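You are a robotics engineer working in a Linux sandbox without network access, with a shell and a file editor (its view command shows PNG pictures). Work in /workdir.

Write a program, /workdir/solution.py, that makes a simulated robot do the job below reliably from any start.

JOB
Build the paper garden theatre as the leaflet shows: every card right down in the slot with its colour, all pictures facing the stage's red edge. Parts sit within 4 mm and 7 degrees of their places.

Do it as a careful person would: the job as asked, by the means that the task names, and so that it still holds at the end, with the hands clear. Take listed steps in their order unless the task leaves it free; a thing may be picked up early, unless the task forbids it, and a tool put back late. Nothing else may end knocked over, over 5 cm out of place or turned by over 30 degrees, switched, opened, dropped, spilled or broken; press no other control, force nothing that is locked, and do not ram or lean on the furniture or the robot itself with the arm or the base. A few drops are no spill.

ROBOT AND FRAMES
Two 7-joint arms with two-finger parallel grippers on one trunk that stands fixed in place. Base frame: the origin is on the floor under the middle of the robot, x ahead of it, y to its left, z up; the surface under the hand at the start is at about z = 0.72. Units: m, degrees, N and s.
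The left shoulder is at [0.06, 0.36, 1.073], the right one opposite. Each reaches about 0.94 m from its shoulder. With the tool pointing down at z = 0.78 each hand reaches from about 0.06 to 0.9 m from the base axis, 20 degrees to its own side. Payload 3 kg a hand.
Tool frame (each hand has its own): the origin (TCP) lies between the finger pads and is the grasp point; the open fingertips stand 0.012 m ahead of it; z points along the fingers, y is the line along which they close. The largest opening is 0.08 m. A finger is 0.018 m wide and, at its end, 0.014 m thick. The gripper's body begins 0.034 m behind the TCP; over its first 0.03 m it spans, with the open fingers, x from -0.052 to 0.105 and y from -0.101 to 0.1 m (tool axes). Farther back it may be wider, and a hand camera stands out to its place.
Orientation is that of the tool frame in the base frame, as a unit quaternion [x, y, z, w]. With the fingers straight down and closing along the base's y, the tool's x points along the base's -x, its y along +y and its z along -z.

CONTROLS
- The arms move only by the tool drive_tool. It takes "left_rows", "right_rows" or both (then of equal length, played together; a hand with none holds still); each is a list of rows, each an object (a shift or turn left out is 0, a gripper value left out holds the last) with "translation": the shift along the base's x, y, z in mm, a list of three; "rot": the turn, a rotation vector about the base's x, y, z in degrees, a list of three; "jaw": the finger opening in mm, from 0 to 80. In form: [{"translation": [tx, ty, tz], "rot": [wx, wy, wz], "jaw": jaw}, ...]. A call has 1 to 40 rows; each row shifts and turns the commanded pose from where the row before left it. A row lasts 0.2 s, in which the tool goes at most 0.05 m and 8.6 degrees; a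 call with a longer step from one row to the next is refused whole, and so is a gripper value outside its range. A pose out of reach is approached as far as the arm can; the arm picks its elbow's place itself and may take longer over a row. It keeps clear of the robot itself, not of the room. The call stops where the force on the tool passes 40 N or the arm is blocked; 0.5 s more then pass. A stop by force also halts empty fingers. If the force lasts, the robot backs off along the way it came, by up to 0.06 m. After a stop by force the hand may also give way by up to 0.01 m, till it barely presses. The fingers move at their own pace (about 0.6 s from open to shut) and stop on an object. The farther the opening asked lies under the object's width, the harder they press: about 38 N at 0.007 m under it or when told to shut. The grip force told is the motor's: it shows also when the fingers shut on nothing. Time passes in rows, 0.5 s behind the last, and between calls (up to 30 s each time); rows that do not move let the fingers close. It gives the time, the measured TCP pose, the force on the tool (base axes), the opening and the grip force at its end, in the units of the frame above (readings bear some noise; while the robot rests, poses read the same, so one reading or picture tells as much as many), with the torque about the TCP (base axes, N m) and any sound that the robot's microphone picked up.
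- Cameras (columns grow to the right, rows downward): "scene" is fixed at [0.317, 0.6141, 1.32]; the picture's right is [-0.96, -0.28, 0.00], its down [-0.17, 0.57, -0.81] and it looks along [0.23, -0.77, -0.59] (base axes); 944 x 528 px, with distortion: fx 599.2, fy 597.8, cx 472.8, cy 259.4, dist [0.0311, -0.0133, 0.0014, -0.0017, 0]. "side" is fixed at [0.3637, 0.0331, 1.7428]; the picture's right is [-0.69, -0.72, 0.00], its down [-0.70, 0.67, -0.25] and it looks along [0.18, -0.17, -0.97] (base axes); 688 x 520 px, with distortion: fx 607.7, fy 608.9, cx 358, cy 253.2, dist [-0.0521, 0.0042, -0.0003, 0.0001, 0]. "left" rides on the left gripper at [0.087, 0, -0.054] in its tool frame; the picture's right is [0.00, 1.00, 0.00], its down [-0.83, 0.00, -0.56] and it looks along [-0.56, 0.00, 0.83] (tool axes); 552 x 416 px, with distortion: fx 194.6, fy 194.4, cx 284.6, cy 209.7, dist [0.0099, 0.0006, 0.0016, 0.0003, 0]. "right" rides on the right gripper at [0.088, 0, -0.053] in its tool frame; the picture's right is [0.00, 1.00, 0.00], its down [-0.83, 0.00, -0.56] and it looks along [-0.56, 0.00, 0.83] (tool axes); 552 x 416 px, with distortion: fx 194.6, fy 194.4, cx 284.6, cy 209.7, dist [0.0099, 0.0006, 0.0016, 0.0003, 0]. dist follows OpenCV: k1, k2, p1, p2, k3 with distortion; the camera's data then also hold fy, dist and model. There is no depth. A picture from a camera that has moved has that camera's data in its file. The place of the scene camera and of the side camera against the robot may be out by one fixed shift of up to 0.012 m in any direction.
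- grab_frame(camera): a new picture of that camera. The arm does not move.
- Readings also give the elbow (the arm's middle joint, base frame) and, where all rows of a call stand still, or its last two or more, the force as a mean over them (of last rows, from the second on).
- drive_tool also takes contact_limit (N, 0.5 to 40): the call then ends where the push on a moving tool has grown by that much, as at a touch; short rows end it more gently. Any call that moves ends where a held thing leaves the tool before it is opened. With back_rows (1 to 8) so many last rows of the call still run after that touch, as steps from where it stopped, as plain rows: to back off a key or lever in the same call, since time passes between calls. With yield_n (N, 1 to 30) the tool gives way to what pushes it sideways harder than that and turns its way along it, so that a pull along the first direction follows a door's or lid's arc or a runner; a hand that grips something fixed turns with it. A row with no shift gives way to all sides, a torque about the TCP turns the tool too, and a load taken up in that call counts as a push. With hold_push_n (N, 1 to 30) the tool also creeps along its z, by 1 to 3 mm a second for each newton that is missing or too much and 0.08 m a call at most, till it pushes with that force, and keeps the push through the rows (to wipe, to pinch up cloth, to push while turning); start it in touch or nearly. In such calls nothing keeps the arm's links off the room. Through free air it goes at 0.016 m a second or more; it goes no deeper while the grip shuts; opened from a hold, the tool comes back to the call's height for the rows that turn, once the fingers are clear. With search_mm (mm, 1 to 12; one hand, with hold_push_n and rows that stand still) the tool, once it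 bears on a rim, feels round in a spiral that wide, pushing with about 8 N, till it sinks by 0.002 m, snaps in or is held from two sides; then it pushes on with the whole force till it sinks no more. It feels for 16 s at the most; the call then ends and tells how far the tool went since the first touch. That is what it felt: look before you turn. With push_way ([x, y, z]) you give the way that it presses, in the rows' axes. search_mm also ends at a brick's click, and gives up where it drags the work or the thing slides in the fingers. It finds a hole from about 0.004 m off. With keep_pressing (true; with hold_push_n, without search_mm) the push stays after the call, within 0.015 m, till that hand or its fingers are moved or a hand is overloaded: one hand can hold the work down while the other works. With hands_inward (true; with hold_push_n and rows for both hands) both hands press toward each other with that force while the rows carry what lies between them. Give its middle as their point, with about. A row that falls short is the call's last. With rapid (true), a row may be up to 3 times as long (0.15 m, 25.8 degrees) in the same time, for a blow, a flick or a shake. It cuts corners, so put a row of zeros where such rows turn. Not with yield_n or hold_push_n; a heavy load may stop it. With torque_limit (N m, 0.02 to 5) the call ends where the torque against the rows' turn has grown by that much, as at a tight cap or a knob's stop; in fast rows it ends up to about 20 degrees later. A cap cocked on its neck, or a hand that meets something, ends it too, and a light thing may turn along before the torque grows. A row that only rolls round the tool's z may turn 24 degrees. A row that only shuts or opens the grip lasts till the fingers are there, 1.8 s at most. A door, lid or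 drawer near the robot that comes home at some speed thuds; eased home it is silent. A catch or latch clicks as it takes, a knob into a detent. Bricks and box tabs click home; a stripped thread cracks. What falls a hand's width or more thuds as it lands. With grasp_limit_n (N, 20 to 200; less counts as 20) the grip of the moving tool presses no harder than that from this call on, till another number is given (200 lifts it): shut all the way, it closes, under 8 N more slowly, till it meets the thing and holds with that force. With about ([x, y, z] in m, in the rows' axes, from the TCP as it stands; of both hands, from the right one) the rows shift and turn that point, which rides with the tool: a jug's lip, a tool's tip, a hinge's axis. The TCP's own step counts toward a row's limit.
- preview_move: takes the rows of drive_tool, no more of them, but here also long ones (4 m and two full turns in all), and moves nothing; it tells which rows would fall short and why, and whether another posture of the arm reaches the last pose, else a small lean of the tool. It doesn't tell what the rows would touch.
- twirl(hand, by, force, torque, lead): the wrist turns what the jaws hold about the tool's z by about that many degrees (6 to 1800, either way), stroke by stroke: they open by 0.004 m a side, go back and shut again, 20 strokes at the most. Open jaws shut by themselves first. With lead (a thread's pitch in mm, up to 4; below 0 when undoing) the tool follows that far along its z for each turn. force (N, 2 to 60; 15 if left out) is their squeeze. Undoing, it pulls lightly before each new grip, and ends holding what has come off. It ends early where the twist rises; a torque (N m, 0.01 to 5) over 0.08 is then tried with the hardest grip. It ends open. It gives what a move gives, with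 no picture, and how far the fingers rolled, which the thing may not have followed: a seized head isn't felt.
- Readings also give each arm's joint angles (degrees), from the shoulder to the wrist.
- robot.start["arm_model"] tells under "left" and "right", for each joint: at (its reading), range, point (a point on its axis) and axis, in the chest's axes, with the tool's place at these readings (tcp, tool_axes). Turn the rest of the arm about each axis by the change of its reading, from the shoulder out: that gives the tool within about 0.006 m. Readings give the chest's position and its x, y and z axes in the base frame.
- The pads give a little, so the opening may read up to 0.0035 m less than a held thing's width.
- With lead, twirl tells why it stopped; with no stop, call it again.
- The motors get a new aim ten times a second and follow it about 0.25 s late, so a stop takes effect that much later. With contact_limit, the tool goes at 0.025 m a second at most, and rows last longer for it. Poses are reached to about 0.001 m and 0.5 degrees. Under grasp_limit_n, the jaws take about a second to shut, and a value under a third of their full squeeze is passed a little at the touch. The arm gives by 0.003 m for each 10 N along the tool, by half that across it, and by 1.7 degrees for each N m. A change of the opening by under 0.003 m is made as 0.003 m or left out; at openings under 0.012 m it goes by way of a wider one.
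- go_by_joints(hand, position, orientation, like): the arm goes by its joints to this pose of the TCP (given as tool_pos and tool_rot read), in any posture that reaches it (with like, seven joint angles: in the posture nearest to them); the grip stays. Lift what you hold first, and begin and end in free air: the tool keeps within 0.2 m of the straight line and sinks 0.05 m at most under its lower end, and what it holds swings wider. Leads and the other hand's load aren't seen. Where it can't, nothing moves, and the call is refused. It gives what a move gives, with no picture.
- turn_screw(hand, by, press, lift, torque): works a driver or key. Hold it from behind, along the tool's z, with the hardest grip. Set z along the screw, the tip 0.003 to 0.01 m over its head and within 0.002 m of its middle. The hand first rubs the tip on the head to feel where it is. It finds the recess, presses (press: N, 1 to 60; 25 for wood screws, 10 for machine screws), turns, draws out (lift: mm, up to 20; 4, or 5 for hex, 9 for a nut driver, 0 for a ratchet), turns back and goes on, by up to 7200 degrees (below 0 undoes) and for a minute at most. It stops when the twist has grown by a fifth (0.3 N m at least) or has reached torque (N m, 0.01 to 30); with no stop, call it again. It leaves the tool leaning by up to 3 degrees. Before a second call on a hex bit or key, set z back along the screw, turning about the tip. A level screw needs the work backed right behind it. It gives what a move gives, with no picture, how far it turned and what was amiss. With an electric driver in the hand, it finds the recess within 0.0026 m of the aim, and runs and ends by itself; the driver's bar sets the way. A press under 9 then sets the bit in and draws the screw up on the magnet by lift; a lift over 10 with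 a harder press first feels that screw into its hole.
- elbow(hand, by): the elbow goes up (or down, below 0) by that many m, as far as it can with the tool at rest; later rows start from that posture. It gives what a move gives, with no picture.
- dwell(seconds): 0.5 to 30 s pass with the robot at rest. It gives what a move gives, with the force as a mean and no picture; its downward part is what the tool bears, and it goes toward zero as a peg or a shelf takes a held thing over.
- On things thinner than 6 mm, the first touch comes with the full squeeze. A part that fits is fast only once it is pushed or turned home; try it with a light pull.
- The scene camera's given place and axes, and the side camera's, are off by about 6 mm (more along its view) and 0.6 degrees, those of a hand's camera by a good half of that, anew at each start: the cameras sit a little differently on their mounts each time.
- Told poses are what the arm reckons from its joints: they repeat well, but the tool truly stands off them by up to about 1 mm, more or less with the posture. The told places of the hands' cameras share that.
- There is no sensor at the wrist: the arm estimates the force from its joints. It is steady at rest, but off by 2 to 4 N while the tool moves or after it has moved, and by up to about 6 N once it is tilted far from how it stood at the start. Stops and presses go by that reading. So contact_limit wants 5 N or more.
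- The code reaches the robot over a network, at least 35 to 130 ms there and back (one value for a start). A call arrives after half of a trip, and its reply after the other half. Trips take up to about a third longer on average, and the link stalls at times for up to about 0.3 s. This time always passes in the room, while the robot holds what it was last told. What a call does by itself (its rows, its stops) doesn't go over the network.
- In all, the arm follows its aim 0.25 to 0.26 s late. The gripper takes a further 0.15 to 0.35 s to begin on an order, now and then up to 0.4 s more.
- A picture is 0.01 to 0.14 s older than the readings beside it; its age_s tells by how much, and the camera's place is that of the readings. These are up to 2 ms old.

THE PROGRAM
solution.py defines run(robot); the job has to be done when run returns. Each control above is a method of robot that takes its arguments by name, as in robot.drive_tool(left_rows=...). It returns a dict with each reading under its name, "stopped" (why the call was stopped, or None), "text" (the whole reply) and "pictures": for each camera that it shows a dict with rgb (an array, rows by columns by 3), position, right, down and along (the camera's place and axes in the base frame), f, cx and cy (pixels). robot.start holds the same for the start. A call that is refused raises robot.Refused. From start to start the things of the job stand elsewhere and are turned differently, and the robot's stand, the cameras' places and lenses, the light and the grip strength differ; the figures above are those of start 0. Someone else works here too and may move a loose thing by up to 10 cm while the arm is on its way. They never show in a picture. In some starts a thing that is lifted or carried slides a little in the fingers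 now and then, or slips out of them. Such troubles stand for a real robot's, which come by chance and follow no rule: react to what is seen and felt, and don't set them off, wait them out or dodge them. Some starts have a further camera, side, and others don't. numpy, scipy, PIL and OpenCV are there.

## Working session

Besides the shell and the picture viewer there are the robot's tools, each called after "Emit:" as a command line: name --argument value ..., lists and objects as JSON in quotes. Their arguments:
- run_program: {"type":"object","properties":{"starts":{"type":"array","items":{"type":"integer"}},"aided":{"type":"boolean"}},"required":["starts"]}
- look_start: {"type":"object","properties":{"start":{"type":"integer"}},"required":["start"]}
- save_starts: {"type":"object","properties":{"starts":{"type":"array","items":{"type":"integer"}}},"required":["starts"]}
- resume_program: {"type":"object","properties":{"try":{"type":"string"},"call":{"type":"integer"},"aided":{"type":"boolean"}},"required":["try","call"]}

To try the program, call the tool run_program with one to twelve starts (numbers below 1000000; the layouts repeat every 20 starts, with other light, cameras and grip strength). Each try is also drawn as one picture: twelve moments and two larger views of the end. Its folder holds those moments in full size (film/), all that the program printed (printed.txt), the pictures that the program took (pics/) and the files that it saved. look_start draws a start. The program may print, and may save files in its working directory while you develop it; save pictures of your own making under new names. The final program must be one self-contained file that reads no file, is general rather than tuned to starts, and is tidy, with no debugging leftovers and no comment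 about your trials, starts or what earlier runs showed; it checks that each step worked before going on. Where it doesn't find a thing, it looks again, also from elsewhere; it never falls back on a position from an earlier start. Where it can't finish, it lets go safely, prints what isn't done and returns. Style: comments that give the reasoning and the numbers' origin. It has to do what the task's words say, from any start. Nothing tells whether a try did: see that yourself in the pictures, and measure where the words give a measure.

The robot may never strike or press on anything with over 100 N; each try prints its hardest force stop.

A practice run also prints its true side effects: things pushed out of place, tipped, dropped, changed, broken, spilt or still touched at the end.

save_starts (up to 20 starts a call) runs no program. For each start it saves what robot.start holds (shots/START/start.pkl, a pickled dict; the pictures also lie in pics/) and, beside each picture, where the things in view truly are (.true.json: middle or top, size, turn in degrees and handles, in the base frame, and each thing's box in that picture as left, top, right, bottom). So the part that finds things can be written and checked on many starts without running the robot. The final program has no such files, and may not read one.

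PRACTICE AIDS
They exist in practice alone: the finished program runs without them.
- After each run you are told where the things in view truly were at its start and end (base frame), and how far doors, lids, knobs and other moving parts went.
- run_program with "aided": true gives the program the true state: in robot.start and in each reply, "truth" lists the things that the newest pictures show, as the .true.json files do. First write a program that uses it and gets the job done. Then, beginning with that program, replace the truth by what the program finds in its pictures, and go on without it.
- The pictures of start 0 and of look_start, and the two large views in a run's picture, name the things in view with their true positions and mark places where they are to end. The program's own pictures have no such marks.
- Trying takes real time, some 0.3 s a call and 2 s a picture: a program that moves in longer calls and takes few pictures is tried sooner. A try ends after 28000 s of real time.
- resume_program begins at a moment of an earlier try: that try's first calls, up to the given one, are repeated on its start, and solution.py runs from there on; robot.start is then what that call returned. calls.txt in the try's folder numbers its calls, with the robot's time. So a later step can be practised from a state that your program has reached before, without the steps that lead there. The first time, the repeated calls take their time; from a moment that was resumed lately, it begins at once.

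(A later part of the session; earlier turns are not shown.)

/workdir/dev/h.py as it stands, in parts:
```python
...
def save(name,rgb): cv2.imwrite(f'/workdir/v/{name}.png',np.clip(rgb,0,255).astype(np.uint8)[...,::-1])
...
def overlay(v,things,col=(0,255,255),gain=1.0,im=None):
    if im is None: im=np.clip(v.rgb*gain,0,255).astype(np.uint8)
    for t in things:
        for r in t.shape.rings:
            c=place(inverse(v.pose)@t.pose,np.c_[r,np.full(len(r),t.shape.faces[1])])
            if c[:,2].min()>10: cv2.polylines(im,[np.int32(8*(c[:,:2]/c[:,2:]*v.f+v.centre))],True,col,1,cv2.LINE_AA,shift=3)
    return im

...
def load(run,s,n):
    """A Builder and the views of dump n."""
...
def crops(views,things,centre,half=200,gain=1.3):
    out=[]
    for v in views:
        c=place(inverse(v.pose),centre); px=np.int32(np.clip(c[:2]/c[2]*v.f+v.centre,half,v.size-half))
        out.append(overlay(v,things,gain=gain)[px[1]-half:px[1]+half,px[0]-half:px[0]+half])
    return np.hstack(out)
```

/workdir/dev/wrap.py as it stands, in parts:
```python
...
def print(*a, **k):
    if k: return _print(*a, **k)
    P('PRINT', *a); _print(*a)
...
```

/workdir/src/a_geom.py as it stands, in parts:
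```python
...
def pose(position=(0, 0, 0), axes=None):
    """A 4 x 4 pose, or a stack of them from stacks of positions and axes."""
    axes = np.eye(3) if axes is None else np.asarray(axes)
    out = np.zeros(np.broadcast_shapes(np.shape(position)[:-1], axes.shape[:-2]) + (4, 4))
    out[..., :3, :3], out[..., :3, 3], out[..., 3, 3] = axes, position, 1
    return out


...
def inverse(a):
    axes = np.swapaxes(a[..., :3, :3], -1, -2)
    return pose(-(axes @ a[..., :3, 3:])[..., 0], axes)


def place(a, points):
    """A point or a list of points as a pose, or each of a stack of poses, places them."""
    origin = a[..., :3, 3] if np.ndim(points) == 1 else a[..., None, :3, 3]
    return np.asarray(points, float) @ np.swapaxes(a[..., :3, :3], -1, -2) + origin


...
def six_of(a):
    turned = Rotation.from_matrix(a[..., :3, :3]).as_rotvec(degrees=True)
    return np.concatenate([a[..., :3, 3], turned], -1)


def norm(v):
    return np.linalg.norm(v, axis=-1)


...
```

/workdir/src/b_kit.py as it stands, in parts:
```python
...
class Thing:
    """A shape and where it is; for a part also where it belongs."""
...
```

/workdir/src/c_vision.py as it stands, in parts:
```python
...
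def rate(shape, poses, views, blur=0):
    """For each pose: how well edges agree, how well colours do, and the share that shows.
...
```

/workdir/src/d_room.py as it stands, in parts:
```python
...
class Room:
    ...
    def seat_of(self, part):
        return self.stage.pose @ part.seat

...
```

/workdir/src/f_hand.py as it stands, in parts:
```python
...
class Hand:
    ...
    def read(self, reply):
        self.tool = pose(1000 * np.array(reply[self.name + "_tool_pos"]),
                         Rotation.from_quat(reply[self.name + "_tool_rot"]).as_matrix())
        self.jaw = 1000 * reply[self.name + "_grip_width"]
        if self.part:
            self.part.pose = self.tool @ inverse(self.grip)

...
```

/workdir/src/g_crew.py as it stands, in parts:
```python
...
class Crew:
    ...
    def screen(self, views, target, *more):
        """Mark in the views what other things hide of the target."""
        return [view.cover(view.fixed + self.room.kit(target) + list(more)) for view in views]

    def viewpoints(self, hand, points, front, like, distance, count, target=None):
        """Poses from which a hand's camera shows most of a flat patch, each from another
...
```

```bash
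cd /workdir; ls runs/010_start1 | head -30; cut -c1-230 runs/010_start1/log.txt | head -90; ls runs/010_start1/film
```

```text
calls.txt
film
film.png
log.txt
m001_calib.pkl
m002_calib.pkl
m003_standing.pkl
m004_standing.pkl
m005_standing.pkl
m006_standing.pkl
m007_calib.pkl
m008_calib.pkl
m009_measure.pkl
m010_measure.pkl
m011_register.pkl
m012_measure.pkl
m013_measure.pkl
m014_measure.pkl
m015_register.pkl
m016_measure.pkl
m017_measure.pkl
m018_measure.pkl
m019_register.pkl
m020_measure.pkl
m021_measure.pkl
m022_measure.pkl
m023_register.pkl
m024_measure.pkl
m025_measure.pkl
m026_register.pkl
[6 11s 23r] stage [755.8 -19.6 746.9   0.    0.    0.2]
[20 46s 43r] calib 1 right 7 [-1.01, 2.54, 3.28, 0.23, 0.09, 0.21] [759.8, -20.23, 744.42, 0.01, 0.05, -0.04] [0.05999999865889549, 0.09000000357627869]
[35 72s 59r] calib 2 left 7 [0.11, -0.44, 3.74, 0.12, -0.04, -0.43] [760.21, -19.46, 744.63, 0.06, -0.08, 0.09] [0.009999999776482582, 0.05000000074505806]
[62 106s 97r] standing 3 12 [('backd', [83.0, 200.0]), ('green', [-92.0, 201.0]), ('yello', [24.0, 200.0]), ('purpl', [-150.0, 201.0]), ('pink ', [-34.0, 200.0])]
[62 106s 101r] standing 4 12 [('right', [-31.0, 359.0]), ('left ', [-30.0, 313.0])]
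[62 106s 103r] standing 5 12 [('sign', [75.0, -290.0])]
[80 149s 146r] standing 6 8 [('bird', [-71.0, -208.0]), ('tree', [4.0, -141.0]), ('butte', [-72.0, -277.0]), ('lupin', [-147.0, -344.0]), ('tulip', [-146.0, -209.0]), ('daisy', [-146.0, -276.0]), ('water', [-71.0, -344.0]), ('toad
[80 149s 146r] calib 7 left 7 [0.21, -0.38, 3.73, 0.12, -0.09, -0.26] [760.21, -19.62, 744.59, 0.06, -0.05, -0.09] [0.009999999776482582, 0.03999999910593033]
[81 173s 156r] calib 8 right 7 [-1.02, 2.48, 3.35, 0.22, 0.09, 0.21] [759.8, -20.23, 744.34, 0.02, 0.05, -0.04] [0.05999999865889549, 0.09000000357627869]
[82 175s 158r] route bird right(3,46) z[-0.2 -1.   0. ] w3 t0 T3
[88 186s 164r]   measure 9 bird [-0.6 -0.9 -0.7  0.   0.1  0. ] e0.67 c0.50 v0.81 err [-0.4  0.2  0.5] true yaw -90.0 tilt 0 z [0.726, 0.781]
[91 191s 167r]   measure 10 bird [-0.1 -0.1 -0.2 -0.   0.4  0. ] e0.68 c0.49 v0.82 err [-0.3  0.3  0.4] true yaw -90.0 tilt 0 z [0.726, 0.781]
[96 202s 179r]   took bird jaw 2.9 [-0.4  0.   0.2  0.   0.2 -0. ] [-30.5, 50.9, 43.2, 104.6, -36.8, 39.4, -59.6] err [-0.4 -0.8  0.2] true yaw -90.0 tilt 1 z [0.75, 0.806]
[100 206s 193r]   register 11 True [760.06, -19.93, 743.75, 0.03, 0.05, -0.07] e0.85
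[105 212s 211r]   sink 0.9 [-0.1 -0.4] [0.9, 0.8, 0.0] err [-0.3 -0.3 -0.1] true yaw -90.0 tilt 3 z [0.731, 0.786]
[112 221s 218r]   measure 12 bird [-4.4 -3.8 -3.7 -2.3 -0.1  1.1] e0.70 c0.58 v0.74 err [ 4.9  4.1 -2.7] true yaw -90.0 tilt 1 z [0.73, 0.785]
[112 221s 218r] PRINT the bird is 7.9 mm and 2.6 degrees off; looking again
[112 221s 219r] route bird right(3,40) z[-0.5 -0.9  0. ] w3 t3 T0
[116 226s 222r]   measure 13 bird [-0.8 -0.5 -0.6 -0.5  0.5  0.3] e0.68 c0.55 v0.75 err [ 5.7  4.9 -3.3] true yaw -90.0 tilt 1 z [0.73, 0.785]
[118 228s 224r]   measure 14 bird [ 3.4  2.8  3.4  2.8 -1.6 -1.4] e0.67 c0.55 v0.78 err [ 1.   0.9 -0.2] true yaw -90.0 tilt 1 z [0.73, 0.785]
[123 239s 236r]   took bird jaw 2.9 [-0.2  0.  -0.6  0.   0.4 -0. ] [-8.3, 78.7, 50.2, 59.4, -27.6, 45.7, -67.9] err [ 0.5  1.6 -0.4] true yaw -91.0 tilt 3 z [0.754, 0.809]
[127 242s 244r]   register 15 True [760.5, -19.63, 743.89, 0.04, 0.04, -0.09] e0.87
[132 248s 262r]   sink 0.4 [-0.3  0.6] [0.1, 3.3, -0.1] err [ 0.2  1.1 -0.3] true yaw -90.0 tilt 1 z [0.732, 0.787]
[140 258s 269r]   measure 16 bird [-0.2 -0.5  0.2  0.   0.2  0. ] e0.72 c0.54 v0.77 err [0.3 0.6 0.7] true yaw -90.0 tilt 0 z [0.73, 0.785]
[140 258s 269r] HOME bird [0.6 0.2]
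[140 258s 270r] route tree right(3,55) z[-0.3 -0.9  0. ] w3 t0 T3
[146 263s 273r]   measure 17 tree [-0.6  0.7  0.   0.   0.6  0. ] e0.79 c0.57 v0.91 err [-0.3  0.   0.4] true yaw -90.0 tilt 0 z [0.726, 0.789]
[149 266s 276r]   measure 18 tree [-0.1 -0.1 -0.1 -0.   0.2 -0. ] e0.79 c0.57 v0.91 err [-0.1  0.1  0.4] true yaw -90.0 tilt 0 z [0.726, 0.789]
[154 277s 286r]   took tree jaw 2.9 [-0.5  0.  -0.3 -0.   0.2 -0. ] [-23.4, 64.5, 47.5, 82.6, -30.9, 46.4, -65.8] err [ 0.1 -0.2  0.2] true yaw -90.0 tilt 0 z [0.751, 0.814]
[158 281s 297r]   register 19 True [760.15, -19.76, 743.77, 0.05, 0.04, -0.2] e0.52
[163 288s 315r]   sink 1.5 [ 0.2 -0.3] [0.4, 2.1, 1.2] err [-0.1 -0.2  0.9] true yaw -90.0 tilt 3 z [0.732, 0.795]
[170 296s 324r]   measure 20 tree [-0.  -0.1  0.8  0.  -0.9  0. ] e0.83 c0.49 v0.85 err [-0.6  0.2  0.3] true yaw -90.0 tilt 0 z [0.73, 0.793]
[170 296s 324r] HOME tree [0.8 0.9]
[170 296s 325r] route butterfly right(3,52) z[ 0. -1.  0.] w3 t0 T0
[178 307s 332r]   measure 21 butterfly [ 0.1 -0.2 -1.2  0.  -1.   0.1] e0.61 c0.55 v0.66 err [-1.2 -0.2  1.2] true yaw -90.0 tilt 0 z [0.726, 0.787]
[181 312s 335r]   measure 22 butterfly [-0.7 -0.7 -1.   0.   1.8 -0. ] e0.63 c0.56 v0.72 err [-0.2  0.4  0.5] true yaw -90.0 tilt 0 z [0.726, 0.787]
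[186 323s 346r]   took butterfly jaw 2.9 [-0.   0.   0.3  0.  -0.2  0. ] [-30.1, 45.7, 38.0, 105.6, -39.7, 42.9, -59.0] err [-0.3  0.6  0.7] true yaw -91.0 tilt 0 z [0.751, 0.812]
[188 326s 361r]   register 23 False [760.15, -19.76, 743.77, 0.05, 0.04, -0.2] e-0.02
[188 326s 361r] PRINT the stage is not where it was; looking again
[192 334s 382r]   sink -1.8 [ 0.9 -0.3] [-0.1, 2.8, 1.2] err [-0.3  0.6  0.4] true yaw -93.0 tilt 0 z [0.725, 0.786]
[194 337s 385r] route butterfly right(3,52) z[ 0. -1.  0.] w3 t0 T0
[201 349s 392r]   measure 24 butterfly [ 0.6 -4.3  0.3 -0.1 -1.8  0.3] e0.63 c0.56 v0.64 err [-0.6  0.1  1.1] true yaw -94.0 tilt 0 z [0.72, 0.781]
[201 349s 393r] route butterfly right(3,52) z[ 0. -1.  0.] w3 t0 T0
[204 351s 395r]   measure 25 butterfly [-0.4 -0.4 -0.6 -0.   0.8  0. ] e0.66 c0.61 v0.67 err [-0.   0.5  0.7] true yaw -94.0 tilt 0 z [0.72, 0.781]
[209 362s 407r]   took butterfly jaw 2.9 [ 0.3  0.  -0.2  0.  -0.2  0. ] [-30.2, 46.5, 37.9, 105.4, -40.5, 42.9, -55.2] err [-0.2 -0.1  0. ] true yaw -95.0 tilt 0 z [0.744, 0.805]
[212 366s 420r]   register 26 False [760.15, -19.76, 743.77, 0.05, 0.04, -0.2] e-0.02
[212 366s 420r] PRINT the stage is not where it was; looking again
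[217 375s 451r] STOP right stopped in row 5 (right hand): the force on the tool changed by as much as was asked; the comma None [ 689.1 -300.   772.6] [0.7, 3.6, 1.7] 0.0029
[217 375s 451r]   sink -0.1 [ 0. -0.] [0.7, 3.6, 1.7] err [0.4 0.1 1. ] true yaw -95.0 tilt 0 z [0.72, 0.781]
[219 377s 454r] route butterfly right(3,52) z[ 0. -1.  0.] w3 t0 T0
[226 388s 460r]   measure 27 butterfly NONE e0.01 c-0.43 v0.74 err [-34.6   3.1  30. ] true yaw -96.0 tilt 90 z [0.72, 0.723]
[226 388s 460r] PRINT the butterfly is not where it was; looking again
[237 410s 484r]   measure 28 butterfly NONE e0.23 c-0.45 v1.00 err [114.3  35.3  64.3] true yaw -96.0 tilt 90 z [0.72, 0.723]
[241 414s 487r]   measure 29 butterfly NONE e0.34 c-0.25 v0.99 err [118.7  47.   60.4] true yaw -96.0 tilt 90 z [0.72, 0.723]
[245 417s 490r]   measure 30 butterfly NONE e0.38 c-0.52 v1.00 err [113.7  59.9  48.6] true yaw -96.0 tilt 90 z [0.72, 0.723]
[259 448s 520r]   measure 31 butterfly NONE e0.32 c-0.30 v0.81 err [-117.3  -52.6  105.4] true yaw -96.0 tilt 90 z [0.72, 0.723]
[264 454s 524r]   measure 32 butterfly [-3.7 11.1  0.7  2.5 -1.3 -1.7] e0.74 c0.26 v0.49 err [-195.1 -107.1   42.7] true yaw -96.0 tilt 90 z [0.72, 0.723]
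[264 454s 524r] route butterfly right(3,52) z[-0.2 -1.   0. ] w3 t0 T0
[270 464s 530r]   measure 33 butterfly NONE e-0.00 c0.05 v0.92 err [-195.1 -107.1   42.7] true yaw -96.0 tilt 90 z [0.72, 0.723]
[270 464s 530r] PRINT the butterfly is not where it was; looking again
[282 495s 555r]   measure 34 butterfly [ 0.3  0.1  0.5 -0.6 -0.1 -1.4] e0.50 c0.53 v0.51 err [-207.  -124.7   43.8] true yaw -96.0 tilt 90 z [0.72, 0.723]
[282 495s 561r] route butterfly right(-3,13) z[0.7 0.7 0. ] w3 t0 > left(-6,52) z[ 0.3 -0.9  0. ] w3 t0 T0
[288 508s 568r]   measure 35 butterfly NONE e0.01 c0.60 v0.56 err [-207.  -124.7   43.8] true yaw -96.0 tilt 90 z [0.72, 0.723]
[288 508s 568r] PRINT the butterfly is not where it was; looking again
[302 536s 595r]   measure 36 butterfly NONE e0.19 c-0.24 v0.73 err [-113.4   42.6   76.3] true yaw -96.0 tilt 90 z [0.72, 0.723]
[306 542s 600r]   measure 37 butterfly NONE e0.17 c-0.22 v0.72 err [-124.9   42.6   76.3] true yaw -96.0 tilt 90 z [0.72, 0.723]
[312 546s 604r]   measure 38 butterfly NONE e0.26 c-0.24 v0.61 err [-113.7   46.    73.6] true yaw -96.0 tilt 90 z [0.72, 0.723]
[333 584s 639r]   measure 39 butterfly NONE e0.20 c-0.45 v0.72 err [-61.5 107.8  33.7] true yaw -96.0 tilt 90 z [0.72, 0.723]
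[340 590s 649r]   measure 40 butterfly [30.2 13.7 -1.3 -0.6 -0.3 12. ] e0.58 c0.23 v0.40 err [-149.8  105.3   78.5] true yaw -96.0 tilt 90 z [0.72, 0.723]
[340 590s 649r] route butterfly right(3,52) z[-0.2 -1.   0. ] w3 t0 T0
[347 600s 657r]   measure 41 butterfly NONE e0.08 c-0.26 v0.89 err [-149.8  105.3   78.5] true yaw -96.0 tilt 90 z [0.72, 0.723]
[347 600s 657r] PRINT the butterfly is not where it was; looking again
[365 638s 692r]   measure 42 butterfly NONE e0.40 c-0.37 v0.61 err [ 53.5 107.2  26.4] true yaw -96.0 tilt 90 z [0.72, 0.723]
[370 644s 698r]   measure 43 butterfly [ 25.2 -15.8   3.4  -3.4  -1.4  -4.8] e0.60 c-0.12 v0.73 err [ 56.9 126.8   7.4] true yaw -96.0 tilt 90 z [0.72, 0.723]
[370 644s 699r] PRINT there is no way to get the butterfly from where it is into its slot; looking again
[370 644s 701r] PRINT there is no way to get the butterfly from where it is into its slot; looking again
[371 653s 705r] PRINT Not done: butterfly, lupin, tulip, daisy, watering can, toadstool, rose, gate, backdrop, green arch, yellow arch, purple arch, pink arch, right comb, left comb, sign
[371 653s 705r] END
00_0s.png
01_35s.png
02_62s.png
03_89s.png
04_130s.png
05_182s.png
06_217s.png
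07_273s.png
08_341s.png
09_431s.png
10_545s.png
11_653s.png
```

View /workdir/runs/010_start1/film.png

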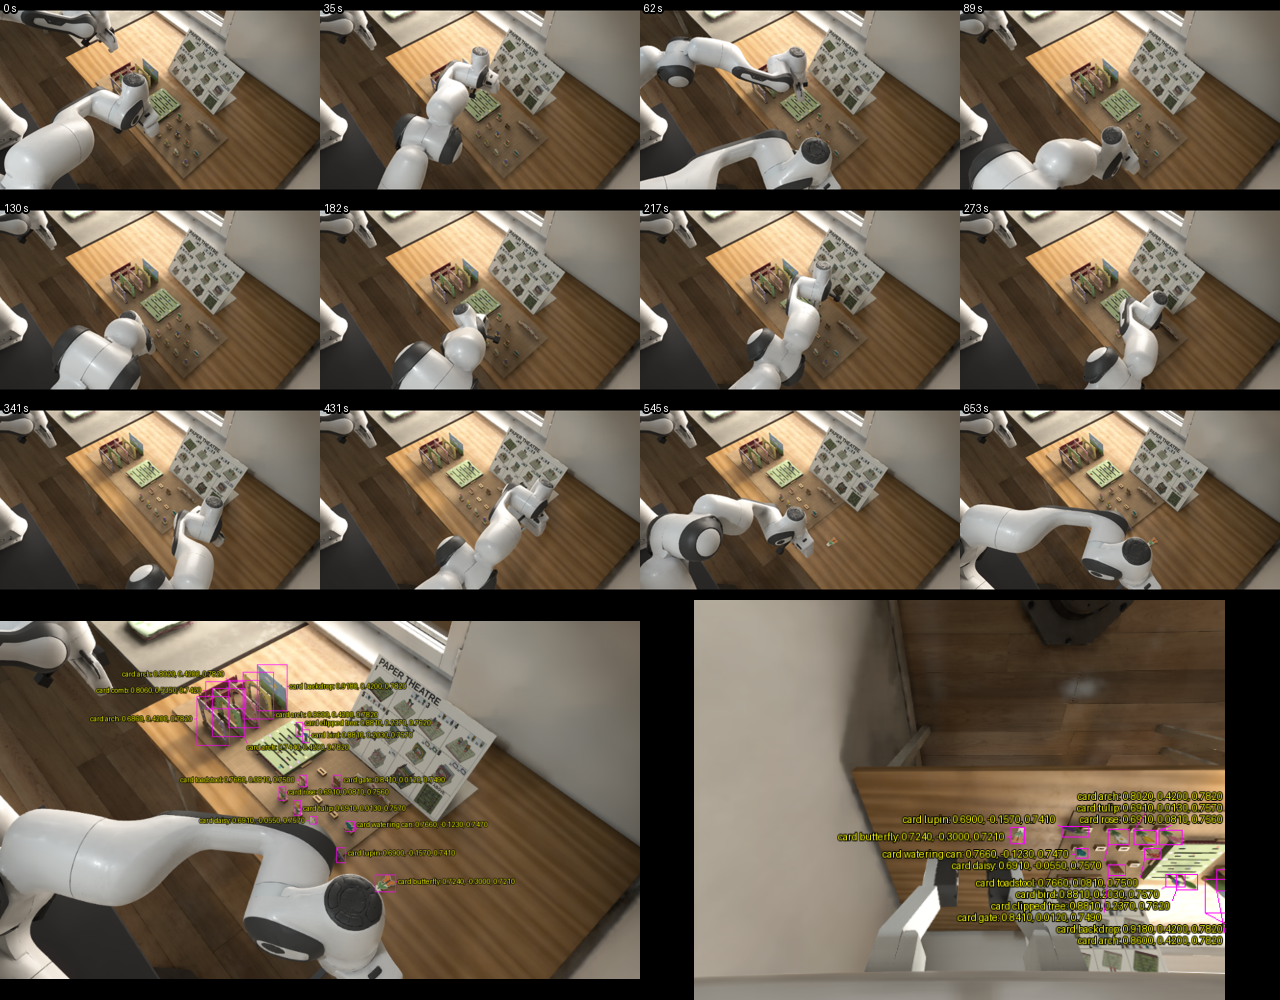

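```bash
cd /workdir; sed -n 184,194p runs/010_start1/calls.txt | cut -c1-260; python3 - <<'E'
exec(open('/workdir/dev/h.py').read())
B,views,part,D=load(10,1,23); print([v.n for v in views])
B2,views2,part,D=load(10,1,22); print([v.n for v in views2])
B3,views3,part,D=load(10,1,24); print([v.n for v in views3])
ims=[overlay(v,[B.room.stage],gain=1.2) for v in (views2[-1],views[0],views3[0],views3[1])]
save('a',cv2.resize(np.vstack([np.hstack(ims[:2]),np.hstack(ims[2:])]),None,fx=.7,fy=.7,interpolation=cv2.INTER_AREA))
E
```

```text
184 320.5 s drive_tool
185 321.6 s drive_tool
186 323.2 s drive_tool
187 326.4 s drive_tool
188 326.4 s grab_frame
189 329.8 s drive_tool
190 331.3 s drive_tool
191 332.7 s drive_tool
192 334.2 s drive_tool
193 335.6 s drive_tool
194 337.1 s drive_tool
[58]
[55, 56, 57]
[59, 60]
```

View /workdir/v/a.png

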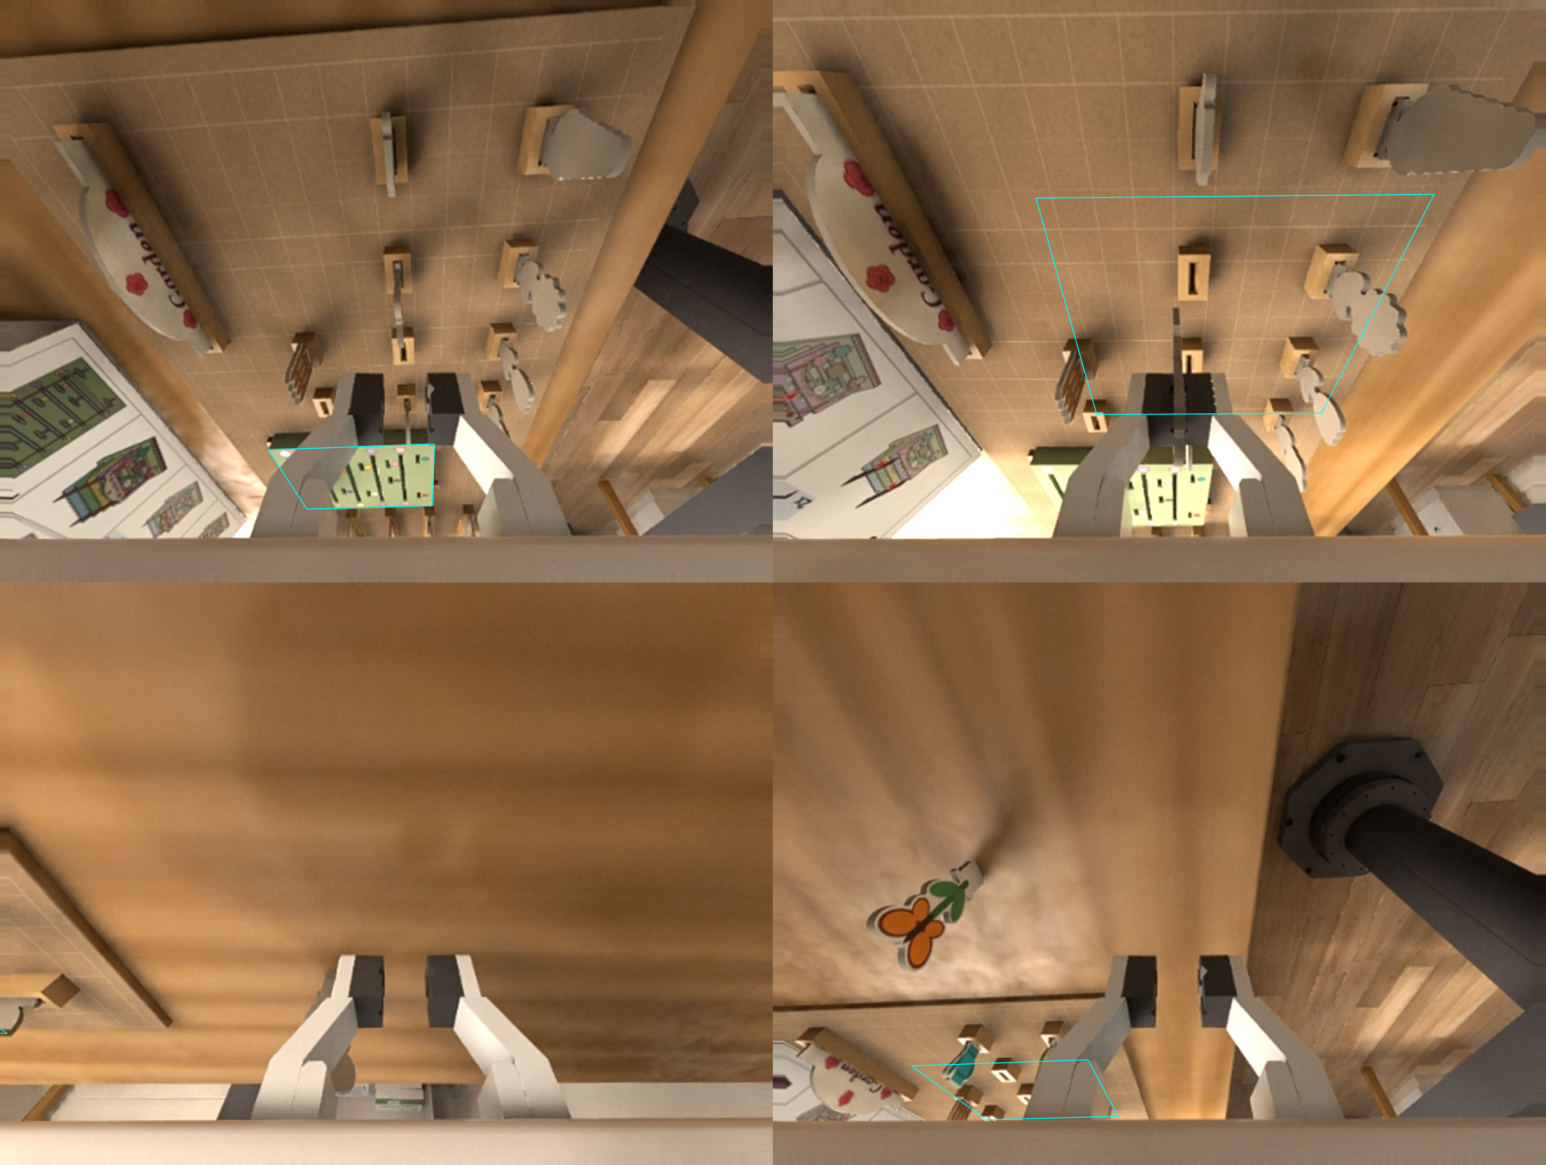

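```bash
cd /workdir; cat runs/010_start1/printed.txt | tail -30 | cut -c1-300; cat > solution.py <<'E'
import numpy as np, cv2
def run(robot):
    def show(tag, r):
        T={t['name']:t for t in r.get('truth',[])}
        print(tag, r.get('clock'), np.round(r['right_tool_pos'],4).tolist(), r['right_wrist_force'], r['right_grip_width'], r.get('stopped'))
    def pic(tag):
        r=robot.grab_frame(camera='scene')
        print('   ', [(t['name'], np.round(t['centre'],3).tolist(), t['yaw']) for t in r['truth'] if any(k in t['name'] for k in ('gate','backdrop','stage','board','butterfly'))])
    show('start', robot.start); pic('s')
    for i in range(4):
        r=robot.drive_tool(right_rows=[{'translation':[85/11,250/11,0.7]}]*2)
        show(i, r); pic(i)
E
```

```text
the bird is 7.9 mm and 2.6 degrees off; looking again
the stage is not where it was; looking again
the stage is not where it was; looking again
the butterfly is not where it was; looking again
the butterfly is not where it was; looking again
the butterfly is not where it was; looking again
the butterfly is not where it was; looking again
there is no way to get the butterfly from where it is into its slot; looking again
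there is no way to get the butterfly from where it is into its slot; looking again
Not done: butterfly, lupin, tulip, daisy, watering can, toadstool, rose, gate, backdrop, green arch, yellow arch, purple arch, pink arch, right comb, left comb, sign
```

Emit:
resume_program --try "010_start1" --call 186 --aided true

```text
start 1: the program ran to its end; ended at 327 s after 9 calls; force stops 0; side effects: pt butterfly is still touched; picture: runs/011_start1/film.png
truly, at the start (base frame, m): card rose middle [0.615, -0.16, 0.756], turned -90.0 degrees; card tulip middle [0.615, -0.228, 0.757], turned -90.0 degrees; card daisy middle [0.615, -0.296, 0.757], turned -90.0 degrees; card lupin middle [0.615, -0.364, 0.758], turned -90.0 degrees; card toadstool middle [0.69, -0.16, 0.75], turned -90.0 degrees; card bird middle [0.69, -0.228, 0.753], turned -90.0 degrees; card butterfly middle [0.69, -0.296, 0.756], turned -90.0 degrees; card watering can middle [0.69, -0.364, 0.747], turned -90.0 degrees; card clipped tree middle [0.765, -0.16, 0.758], turned -90.0 degrees; card gate middle [0.765, -0.228, 0.749], turned -90.0 degrees; card backdrop middle [0.842, 0.18, 0.782], turned -90.0 degrees; card arch middle [0.668, 0.18, 0.782], turned -90.0 degrees; card arch middle [0.784, 0.18, 0.782], turned -90.0 degrees; card arch middle [0.61, 0.18, 0.782], turned -90.0 degrees; card arch middle [0.726, 0.18, 0.782], turned -90.0 degrees; card comb middle [0.73, 0.295, 0.742], turned 0.0 degrees
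truly, at the end (base frame, m): card rose middle [0.675, 0.02, 0.775], turned -90.0 degrees; card tulip middle [0.675, -0.048, 0.778], turned -90.0 degrees; card daisy middle [0.675, -0.115, 0.78], turned -90.0 degrees; card lupin middle [0.675, -0.183, 0.784], turned -90.0 degrees; card toadstool middle [0.75, 0.02, 0.768], turned -90.0 degrees; card bird middle [0.865, 0.144, 0.772], turned -90.0 degrees; card butterfly middle [0.751, -0.116, 0.786], turned -91.0 degrees; card watering can middle [0.751, -0.184, 0.773], turned -90.0 degrees; card clipped tree middle [0.865, 0.177, 0.775], turned -90.0 degrees; card gate middle [0.825, -0.047, 0.77], turned -90.0 degrees; card backdrop middle [0.901, 0.361, 0.789], turned -90.0 degrees; card arch middle [0.727, 0.361, 0.789], turned -90.0 degrees; card arch middle [0.843, 0.361, 0.789], turned -90.0 degrees; card arch middle [0.669, 0.361, 0.789], turned -90.0 degrees; card arch middle [0.785, 0.361, 0.789], turned -90.0 degrees; card comb middle [0.789, 0.475, 0.745], turned 0.0 degrees
start 323.2 [0.6897, -0.2982, 0.8026] [-0.4, 5.4, -9.2] 0.0029 None
    [('card butterfly', [0.69, -0.296, 0.781], -91.0), ('card gate', [0.765, -0.227, 0.767], -90.0), ('card backdrop', [0.842, 0.182, 0.788], -90.0)]
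0 324.2 [0.7049, -0.2555, 0.8029] [-1.9, -2.2, -8.3] 0.0029 None
    [('card butterfly', [0.705, -0.253, 0.782], -91.0), ('card gate', [0.78, -0.184, 0.767], -90.0), ('card backdrop', [0.856, 0.224, 0.788], -90.0)]
1 325.2 [0.7201, -0.2097, 0.8052] [-2.2, -1.4, -9.8] 0.0029 None
    [('card butterfly', [0.72, -0.208, 0.784], -91.0), ('card gate', [0.795, -0.139, 0.768], -90.0), ('card backdrop', [0.871, 0.27, 0.789], -90.0)]
2 326.3 [0.7357, -0.1641, 0.8069] [-2.1, -1.5, -8.6] 0.0029 None
    [('card butterfly', [0.736, -0.162, 0.785], -91.0), ('card gate', [0.81, -0.094, 0.769], -90.0), ('card backdrop', [0.886, 0.315, 0.789], -90.0)]
3 327.3 [0.7507, -0.1178, 0.8074] [-2.5, -2.0, -8.1] 0.0029 None
    [('card butterfly', [0.751, -0.116, 0.786], -91.0), ('card gate', [0.825, -0.047, 0.77], -90.0), ('card backdrop', [0.901, 0.361, 0.789], -90.0)]
```

```bash
cd /workdir; sed -n 178,187p runs/010_start1/calls.txt; cat > solution.py <<'E'
import numpy as np, cv2
def run(robot):
    def show(tag, r):
        print(tag, np.round(np.array(r['right_tool_pos'])*1000,1).tolist(), r['right_tool_rot'], 'F', r['right_wrist_force'], 'M', r['right_wrist_torque'], r['right_grip_width'], (r.get('stopped') or '')[:30], end=' ')
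    def pic(tag):
        r=robot.grab_frame(camera='right')
        print([(t['name'][5:8], np.round(np.array(t['centre'])*1000).astype(int).tolist(), t['yaw'], t['tilt']) for t in r['truth'] if any(k in t['name'] for k in ('water','butterfly'))])
    show('start', robot.start); pic('s')
    r=robot.drive_tool(right_rows=[{'jaw':0}],grasp_limit_n=200); show('shut', r); pic('s')
    for i in range(9):
        r=robot.drive_tool(right_rows=[{'translation':[0,0,2]}])
        show(i, r); pic(i)
E
```

```text
178 307.4 s grab_frame
179 308.8 s drive_tool
180 312.5 s drive_tool
181 312.6 s grab_frame
182 314.2 s drive_tool
183 319.1 s drive_tool
184 320.5 s drive_tool
185 321.6 s drive_tool
186 323.2 s drive_tool
187 326.4 s drive_tool
```

Emit:
resume_program --try "010_start1" --call 184 --aided true

```text
start 1: the program ran to its end; ended at 329 s after 21 calls; force stops 0; side effects: pt butterfly is still touched; picture: runs/012_start1/film.png
truly, at the start (base frame, m): card rose middle [0.615, -0.16, 0.756], turned -90.0 degrees; card tulip middle [0.615, -0.228, 0.757], turned -90.0 degrees; card daisy middle [0.615, -0.296, 0.757], turned -90.0 degrees; card lupin middle [0.615, -0.364, 0.758], turned -90.0 degrees; card toadstool middle [0.69, -0.16, 0.75], turned -90.0 degrees; card bird middle [0.69, -0.228, 0.753], turned -90.0 degrees; card butterfly middle [0.69, -0.296, 0.756], turned -90.0 degrees; card watering can middle [0.69, -0.364, 0.747], turned -90.0 degrees; card clipped tree middle [0.765, -0.16, 0.758], turned -90.0 degrees; card gate middle [0.765, -0.228, 0.749], turned -90.0 degrees; card backdrop middle [0.842, 0.18, 0.782], turned -90.0 degrees; card arch middle [0.668, 0.18, 0.782], turned -90.0 degrees; card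 arch middle [0.784, 0.18, 0.782], turned -90.0 degrees; card arch middle [0.61, 0.18, 0.782], turned -90.0 degrees; card arch middle [0.726, 0.18, 0.782], turned -90.0 degrees; card comb middle [0.73, 0.295, 0.742], turned 0.0 degrees
truly, at the end (base frame, m): card rose middle [0.615, -0.16, 0.756], turned -90.0 degrees; card tulip middle [0.615, -0.228, 0.757], turned -90.0 degrees; card daisy middle [0.615, -0.296, 0.757], turned -90.0 degrees; card lupin middle [0.615, -0.364, 0.758], turned -90.0 degrees; card toadstool middle [0.69, -0.16, 0.75], turned -90.0 degrees; card bird middle [0.805, -0.037, 0.757], turned -90.0 degrees; card butterfly middle [0.69, -0.297, 0.774], turned -92.0 degrees; card watering can middle [0.69, -0.364, 0.747], turned -90.0 degrees; card clipped tree middle [0.805, -0.004, 0.762], turned -90.0 degrees; card gate middle [0.765, -0.228, 0.749], turned -90.0 degrees; card backdrop middle [0.842, 0.18, 0.782], turned -90.0 degrees; card arch middle [0.668, 0.18, 0.782], turned -90.0 degrees; card arch middle [0.784, 0.18, 0.782], turned -90.0 degrees; card arch middle [0.61, 0.18, 0.782], turned -90.0 degrees; card arch middle [0.726, 0.18, 0.782], turned -90.0 degrees; card comb middle [0.73, 0.295, 0.742], turned 0.0 degrees
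start [690.1, -298.3, 777.6] [-0.696, 0.718, 0.002, 0.001] F [1.4, 1.6, 1.7] M [-0.04, 0.2, -0.06] 0.015  [('but', [690, -296, 756], -90.0, 0), ('wat', [690, -364, 747], -90.0, 0)]
shut [689.8, -298.4, 777.8] [-0.697, 0.717, 0.002, 0.001] F [0.6, 2.1, 1.8] M [-0.02, 0.24, 0.01] 0.0029  [('but', [690, -296, 756], -91.0, 0), ('wat', [690, -364, 747], -90.0, 0)]
0 [689.6, -298.3, 778.5] [-0.697, 0.717, 0.001, 0.001] F [1.9, 2.1, -2.1] M [0.03, 0.17, 0.04] 0.0029  [('but', [690, -296, 757], -91.0, 0), ('wat', [690, -364, 747], -90.0, 0)]
1 [689.5, -298.6, 780.7] [-0.698, 0.716, 0.002, 0.001] F [1.1, 2.8, -2.6] M [-0.2, 0.16, 0.0] 0.0029  [('but', [690, -296, 759], -91.0, 0), ('wat', [690, -364, 747], -90.0, 0)]
2 [689.7, -298.6, 782.3] [-0.698, 0.716, 0.002, 0.001] F [1.3, 2.8, -2.9] M [-0.25, 0.14, -0.02] 0.0029  [('but', [690, -296, 761], -91.0, 0), ('wat', [690, -364, 747], -90.0, 0)]
3 [689.7, -298.6, 784.6] [-0.697, 0.717, 0.002, 0.001] F [1.3, 3.3, -4.0] M [-0.27, 0.19, 0.01] 0.0029  [('but', [690, -296, 763], -91.0, 0), ('wat', [690, -364, 747], -90.0, 0)]
4 [689.5, -298.8, 786.9] [-0.697, 0.717, 0.002, 0.001] F [0.5, 3.8, -2.6] M [-0.35, 0.05, -0.07] 0.0029  [('but', [690, -296, 766], -92.0, 0), ('wat', [690, -364, 747], -90.0, 0)]
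5 [689.9, -298.7, 789.8] [-0.697, 0.718, 0.001, 0.001] F [0.9, 2.9, -0.1] M [-0.27, -0.06, -0.18] 0.0029  [('but', [690, -296, 768], -92.0, 0), ('wat', [690, -364, 747], -90.0, 0)]
6 [689.6, -298.8, 791.5] [-0.697, 0.718, 0.002, 0.001] F [0.6, 2.7, -1.8] M [-0.27, -0.09, -0.03] 0.0029  [('but', [690, -296, 770], -92.0, 0), ('wat', [690, -364, 747], -90.0, 0)]
7 [689.7, -298.8, 793.6] [-0.697, 0.718, 0.001, 0.001] F [0.3, 2.0, -1.2] M [-0.3, -0.13, 0.01] 0.0029  [('but', [690, -297, 772], -92.0, 0), ('wat', [690, -364, 747], -90.0, 0)]
8 [689.7, -299.0, 795.4] [-0.697, 0.718, 0.001, 0.001] F [1.4, 2.6, -1.4] M [-0.32, 0.07, -0.25] 0.0029  [('but', [690, -297, 774], -92.0, 0), ('wat', [690, -364, 747], -90.0, 0)]
```

```bash
cd /workdir; cat > solution.py <<'E'
import numpy as np, cv2
def run(robot):
    def show(tag, r):
        print(tag, np.round(np.array(r['right_tool_pos'])*1000,1).tolist(), r['right_tool_rot'], 'F', r['right_wrist_force'], 'M', r['right_wrist_torque'], (r.get('stopped') or '')[:30], end=' ')
        r=robot.grab_frame(camera='right')
        print([(t['name'][5:8], int(t['centre'][2]*1000), t['yaw']) for t in r['truth'] if any(k in t['name'] for k in ('water','butterfly'))])
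    for twist in (-1.8, 0, 1.8, 1.5):
        robot.drive_tool(right_rows=[{'rot':[0,0,twist]},{},{}])
        r=robot.drive_tool(right_rows=[{'jaw':0}],grasp_limit_n=200); show('shut', r)
        r=robot.drive_tool(right_rows=[{'translation':[0,0,5]}]*2); show('up', r)
        r=robot.drive_tool(right_rows=[{'translation':[0,0,-2]}]*5)
        r=robot.drive_tool(right_rows=[{'jaw':15}])
E
```

```text
(no output)
```

Emit:
resume_program --try "010_start1" --call 184 --aided true

```text
start 1: the program ran to its end; ended at 344 s after 28 calls; force stops 1, the hardest at 40 N; side effects: none; picture: runs/013_start1/film.png
truly, at the start (base frame, m): card rose middle [0.615, -0.16, 0.756], turned -90.0 degrees; card tulip middle [0.615, -0.228, 0.757], turned -90.0 degrees; card daisy middle [0.615, -0.296, 0.757], turned -90.0 degrees; card lupin middle [0.615, -0.364, 0.758], turned -90.0 degrees; card toadstool middle [0.69, -0.16, 0.75], turned -90.0 degrees; card bird middle [0.69, -0.228, 0.753], turned -90.0 degrees; card butterfly middle [0.69, -0.296, 0.756], turned -90.0 degrees; card watering can middle [0.69, -0.364, 0.747], turned -90.0 degrees; card clipped tree middle [0.765, -0.16, 0.758], turned -90.0 degrees; card gate middle [0.765, -0.228, 0.749], turned -90.0 degrees; card backdrop middle [0.842, 0.18, 0.782], turned -90.0 degrees; card arch middle [0.668, 0.18, 0.782], turned -90.0 degrees; card arch middle [0.784, 0.18, 0.782], turned -90.0 degrees; card arch middle [0.61, 0.18, 0.782], turned -90.0 degrees; card arch middle [0.726, 0.18, 0.782], turned -90.0 degrees; card comb middle [0.73, 0.295, 0.742], turned 0.0 degrees
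truly, at the end (base frame, m): card rose middle [0.614, -0.16, 0.756], turned -90.0 degrees; card tulip middle [0.614, -0.228, 0.757], turned -90.0 degrees; card daisy middle [0.614, -0.296, 0.757], turned -90.0 degrees; card lupin middle [0.614, -0.364, 0.758], turned -90.0 degrees; card toadstool middle [0.689, -0.16, 0.75], turned -90.0 degrees; card bird middle [0.805, -0.037, 0.757], turned -90.0 degrees; card butterfly middle [0.689, -0.295, 0.756], turned -90.0 degrees; card watering can middle [0.689, -0.364, 0.747], turned -90.0 degrees; card clipped tree middle [0.805, -0.004, 0.762], turned -90.0 degrees; card gate middle [0.764, -0.228, 0.749], turned -90.0 degrees; card backdrop middle [0.842, 0.18, 0.782], turned -90.0 degrees; card arch middle [0.668, 0.18, 0.782], turned -90.0 degrees; card arch middle [0.784, 0.18, 0.782], turned -90.0 degrees; card arch middle [0.61, 0.18, 0.782], turned -90.0 degrees; card arch middle [0.726, 0.18, 0.782], turned -90.0 degrees; card comb middle [0.73, 0.295, 0.742], turned 0.0 degrees
shut [689.9, -298.4, 777.7] [-0.692, 0.722, 0.001, 0.001] F [1.5, 1.9, 1.3] M [-0.22, 0.13, 0.63]  [('but', 756, -91.0), ('wat', 747, -90.0)]
up [688.6, -298.0, 783.7] [-0.692, 0.722, 0.002, 0.001] F [1.8, 4.8, -10.2] M [-0.24, 0.13, 0.43]  [('but', 763, -91.0), ('wat', 753, -90.0)]
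shut [689.8, -298.3, 777.9] [-0.692, 0.722, 0.0, 0.001] F [-0.8, 2.8, -0.1] M [-0.34, -0.1, 0.6]  [('but', 756, -91.0), ('wat', 747, -90.0)]
up [688.9, -298.0, 783.7] [-0.692, 0.722, 0.001, 0.001] F [0.0, 5.5, -8.7] M [-0.2, 0.07, 0.47]  [('but', 762, -91.0), ('wat', 753, -90.0)]
shut [689.4, -297.8, 777.1] [-0.698, 0.716, 0.001, 0.002] F [0.1, 2.4, 0.0] M [-0.07, -0.01, 0.05] stopped in row 1 (right hand): [('but', 756, -90.0), ('wat', 747, -90.0)]
up [689.8, -298.0, 787.3] [-0.695, 0.719, -0.001, 0.002] F [-1.1, 2.8, -3.0] M [-0.21, -0.32, -0.07]  [('but', 756, -90.0), ('wat', 747, -90.0)]
shut [689.3, -297.8, 777.3] [-0.705, 0.709, 0.001, 0.001] F [-3.1, 2.0, 0.2] M [-0.03, -0.07, 0.07]  [('but', 757, -90.0), ('wat', 747, -90.0)]
up [689.1, -298.0, 787.4] [-0.705, 0.71, -0.001, 0.002] F [-0.6, 2.6, -1.6] M [-0.18, -0.13, -0.04]  [('but', 767, -90.0), ('wat', 747, -90.0)]
```

```bash
cd /workdir; python3 - <<'E'
exec(open('/workdir/dev/h.py').read())
B,views,part,D=load(10,1,12)
seat=B.room.seat_of(part); c=place(seat,part.shape.middle)
for v in views:
    e=v.pose[:3,3]-c; print(v.n, e, norm(e)); B.screen([v],part); print(rate(part.shape,seat[None],[v]), rate(part.shape,D['out'][None],[v]))
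a=crops(views,[Thing('a',part.shape,where=seat)],c,150); b=crops(views,[Thing('a',part.shape,where=D['out'])],c,150)
save('a',np.hstack([a,b]))
E
```

```text
41 [  38.98 -142.34   65.57] 161.49510593570125
(array([0.], dtype=float32), array([0.], dtype=float32), array([0.], dtype=float32)) (array([0.], dtype=float32), array([0.], dtype=float32), array([0.], dtype=float32))
42 [-93.12 -85.06  65.75] 142.22766212063135
(array([0.71], dtype=float32), array([0.56], dtype=float32), array([0.95], dtype=float32)) (array([0.7], dtype=float32), array([0.58], dtype=float32), array([0.91], dtype=float32))
```

View /workdir/v/a.png

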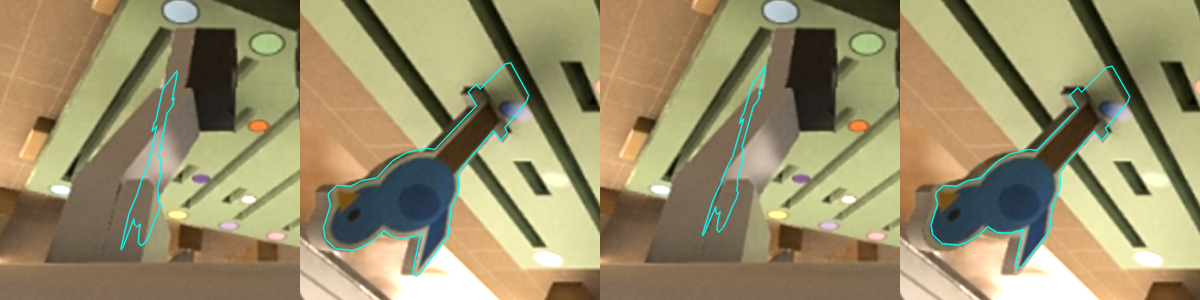

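```bash
cd /workdir; python3 - <<'E'
exec(open('/workdir/dev/h.py').read())
B,views,part,D=load(10,1,12)
seat=B.room.seat_of(part); h=B.hands[0]; h.mount=inverse(views[0].anchor)@views[0].pose; h.jaw=15
B.hands[1].tool=B.hands[1].rest
shape=part.shape; points=place(seat,np.c_[shape.spots,np.zeros(len(shape.spots))]); print(points.mean(0), shape.span)
for v in views: print('tool',six_of(v.tool), v.pose[:3,3]-points.mean(0), place(inverse(v.pose),points.mean(0)))
B2,v2,_,D2=load(10,1,11); like=v2[0].tool
for t in B.viewpoints(h,points,seat[:3,2],like,85+shape.span/2,2,part): print(six_of(t),(t@h.mount)[:3,3]-points.mean(0), place(inverse(t@h.mount),points.mean(0)))
print(h.mount)
E
sed -n 105,113p runs/010_start1/calls.txt
```

```text
[805.05 -37.55 760.22] 63.20007911387453
tool [ 801.4  -109.    771.7  -155.59   89.83   -0.18] [  38.98 -141.66   63.43] [-36.49  82.15 132.4 ]
tool [ 709.3   -40.    771.6   127.56 -126.84    0.  ] [-93.12 -84.37  63.61] [-93.65  34.63  99.33]
[ 708.29  -39.72  771.97 -127.28  127.28    0.  ] [-58.3    0.   100.98] [ -0.38 -57.91 101.2 ]
[ 801.98 -109.15  771.97 -155.88   90.      0.  ] [ 29.15 -50.49 100.98] [-58.47   0.61 100.88]
[[  1.    -0.     0.    -2.18]
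 [  0.     1.    -0.   -38.46]
 [ -0.     0.     1.   -89.23]
 [  0.     0.     0.     1.  ]]
105 212.5 s drive_tool
106 213.9 s drive_tool
107 215.2 s drive_tool
108 217.4 s drive_tool
109 218.7 s drive_tool
110 218.8 s grab_frame
111 221.1 s drive_tool
112 221.1 s grab_frame
113 223.3 s drive_tool
```

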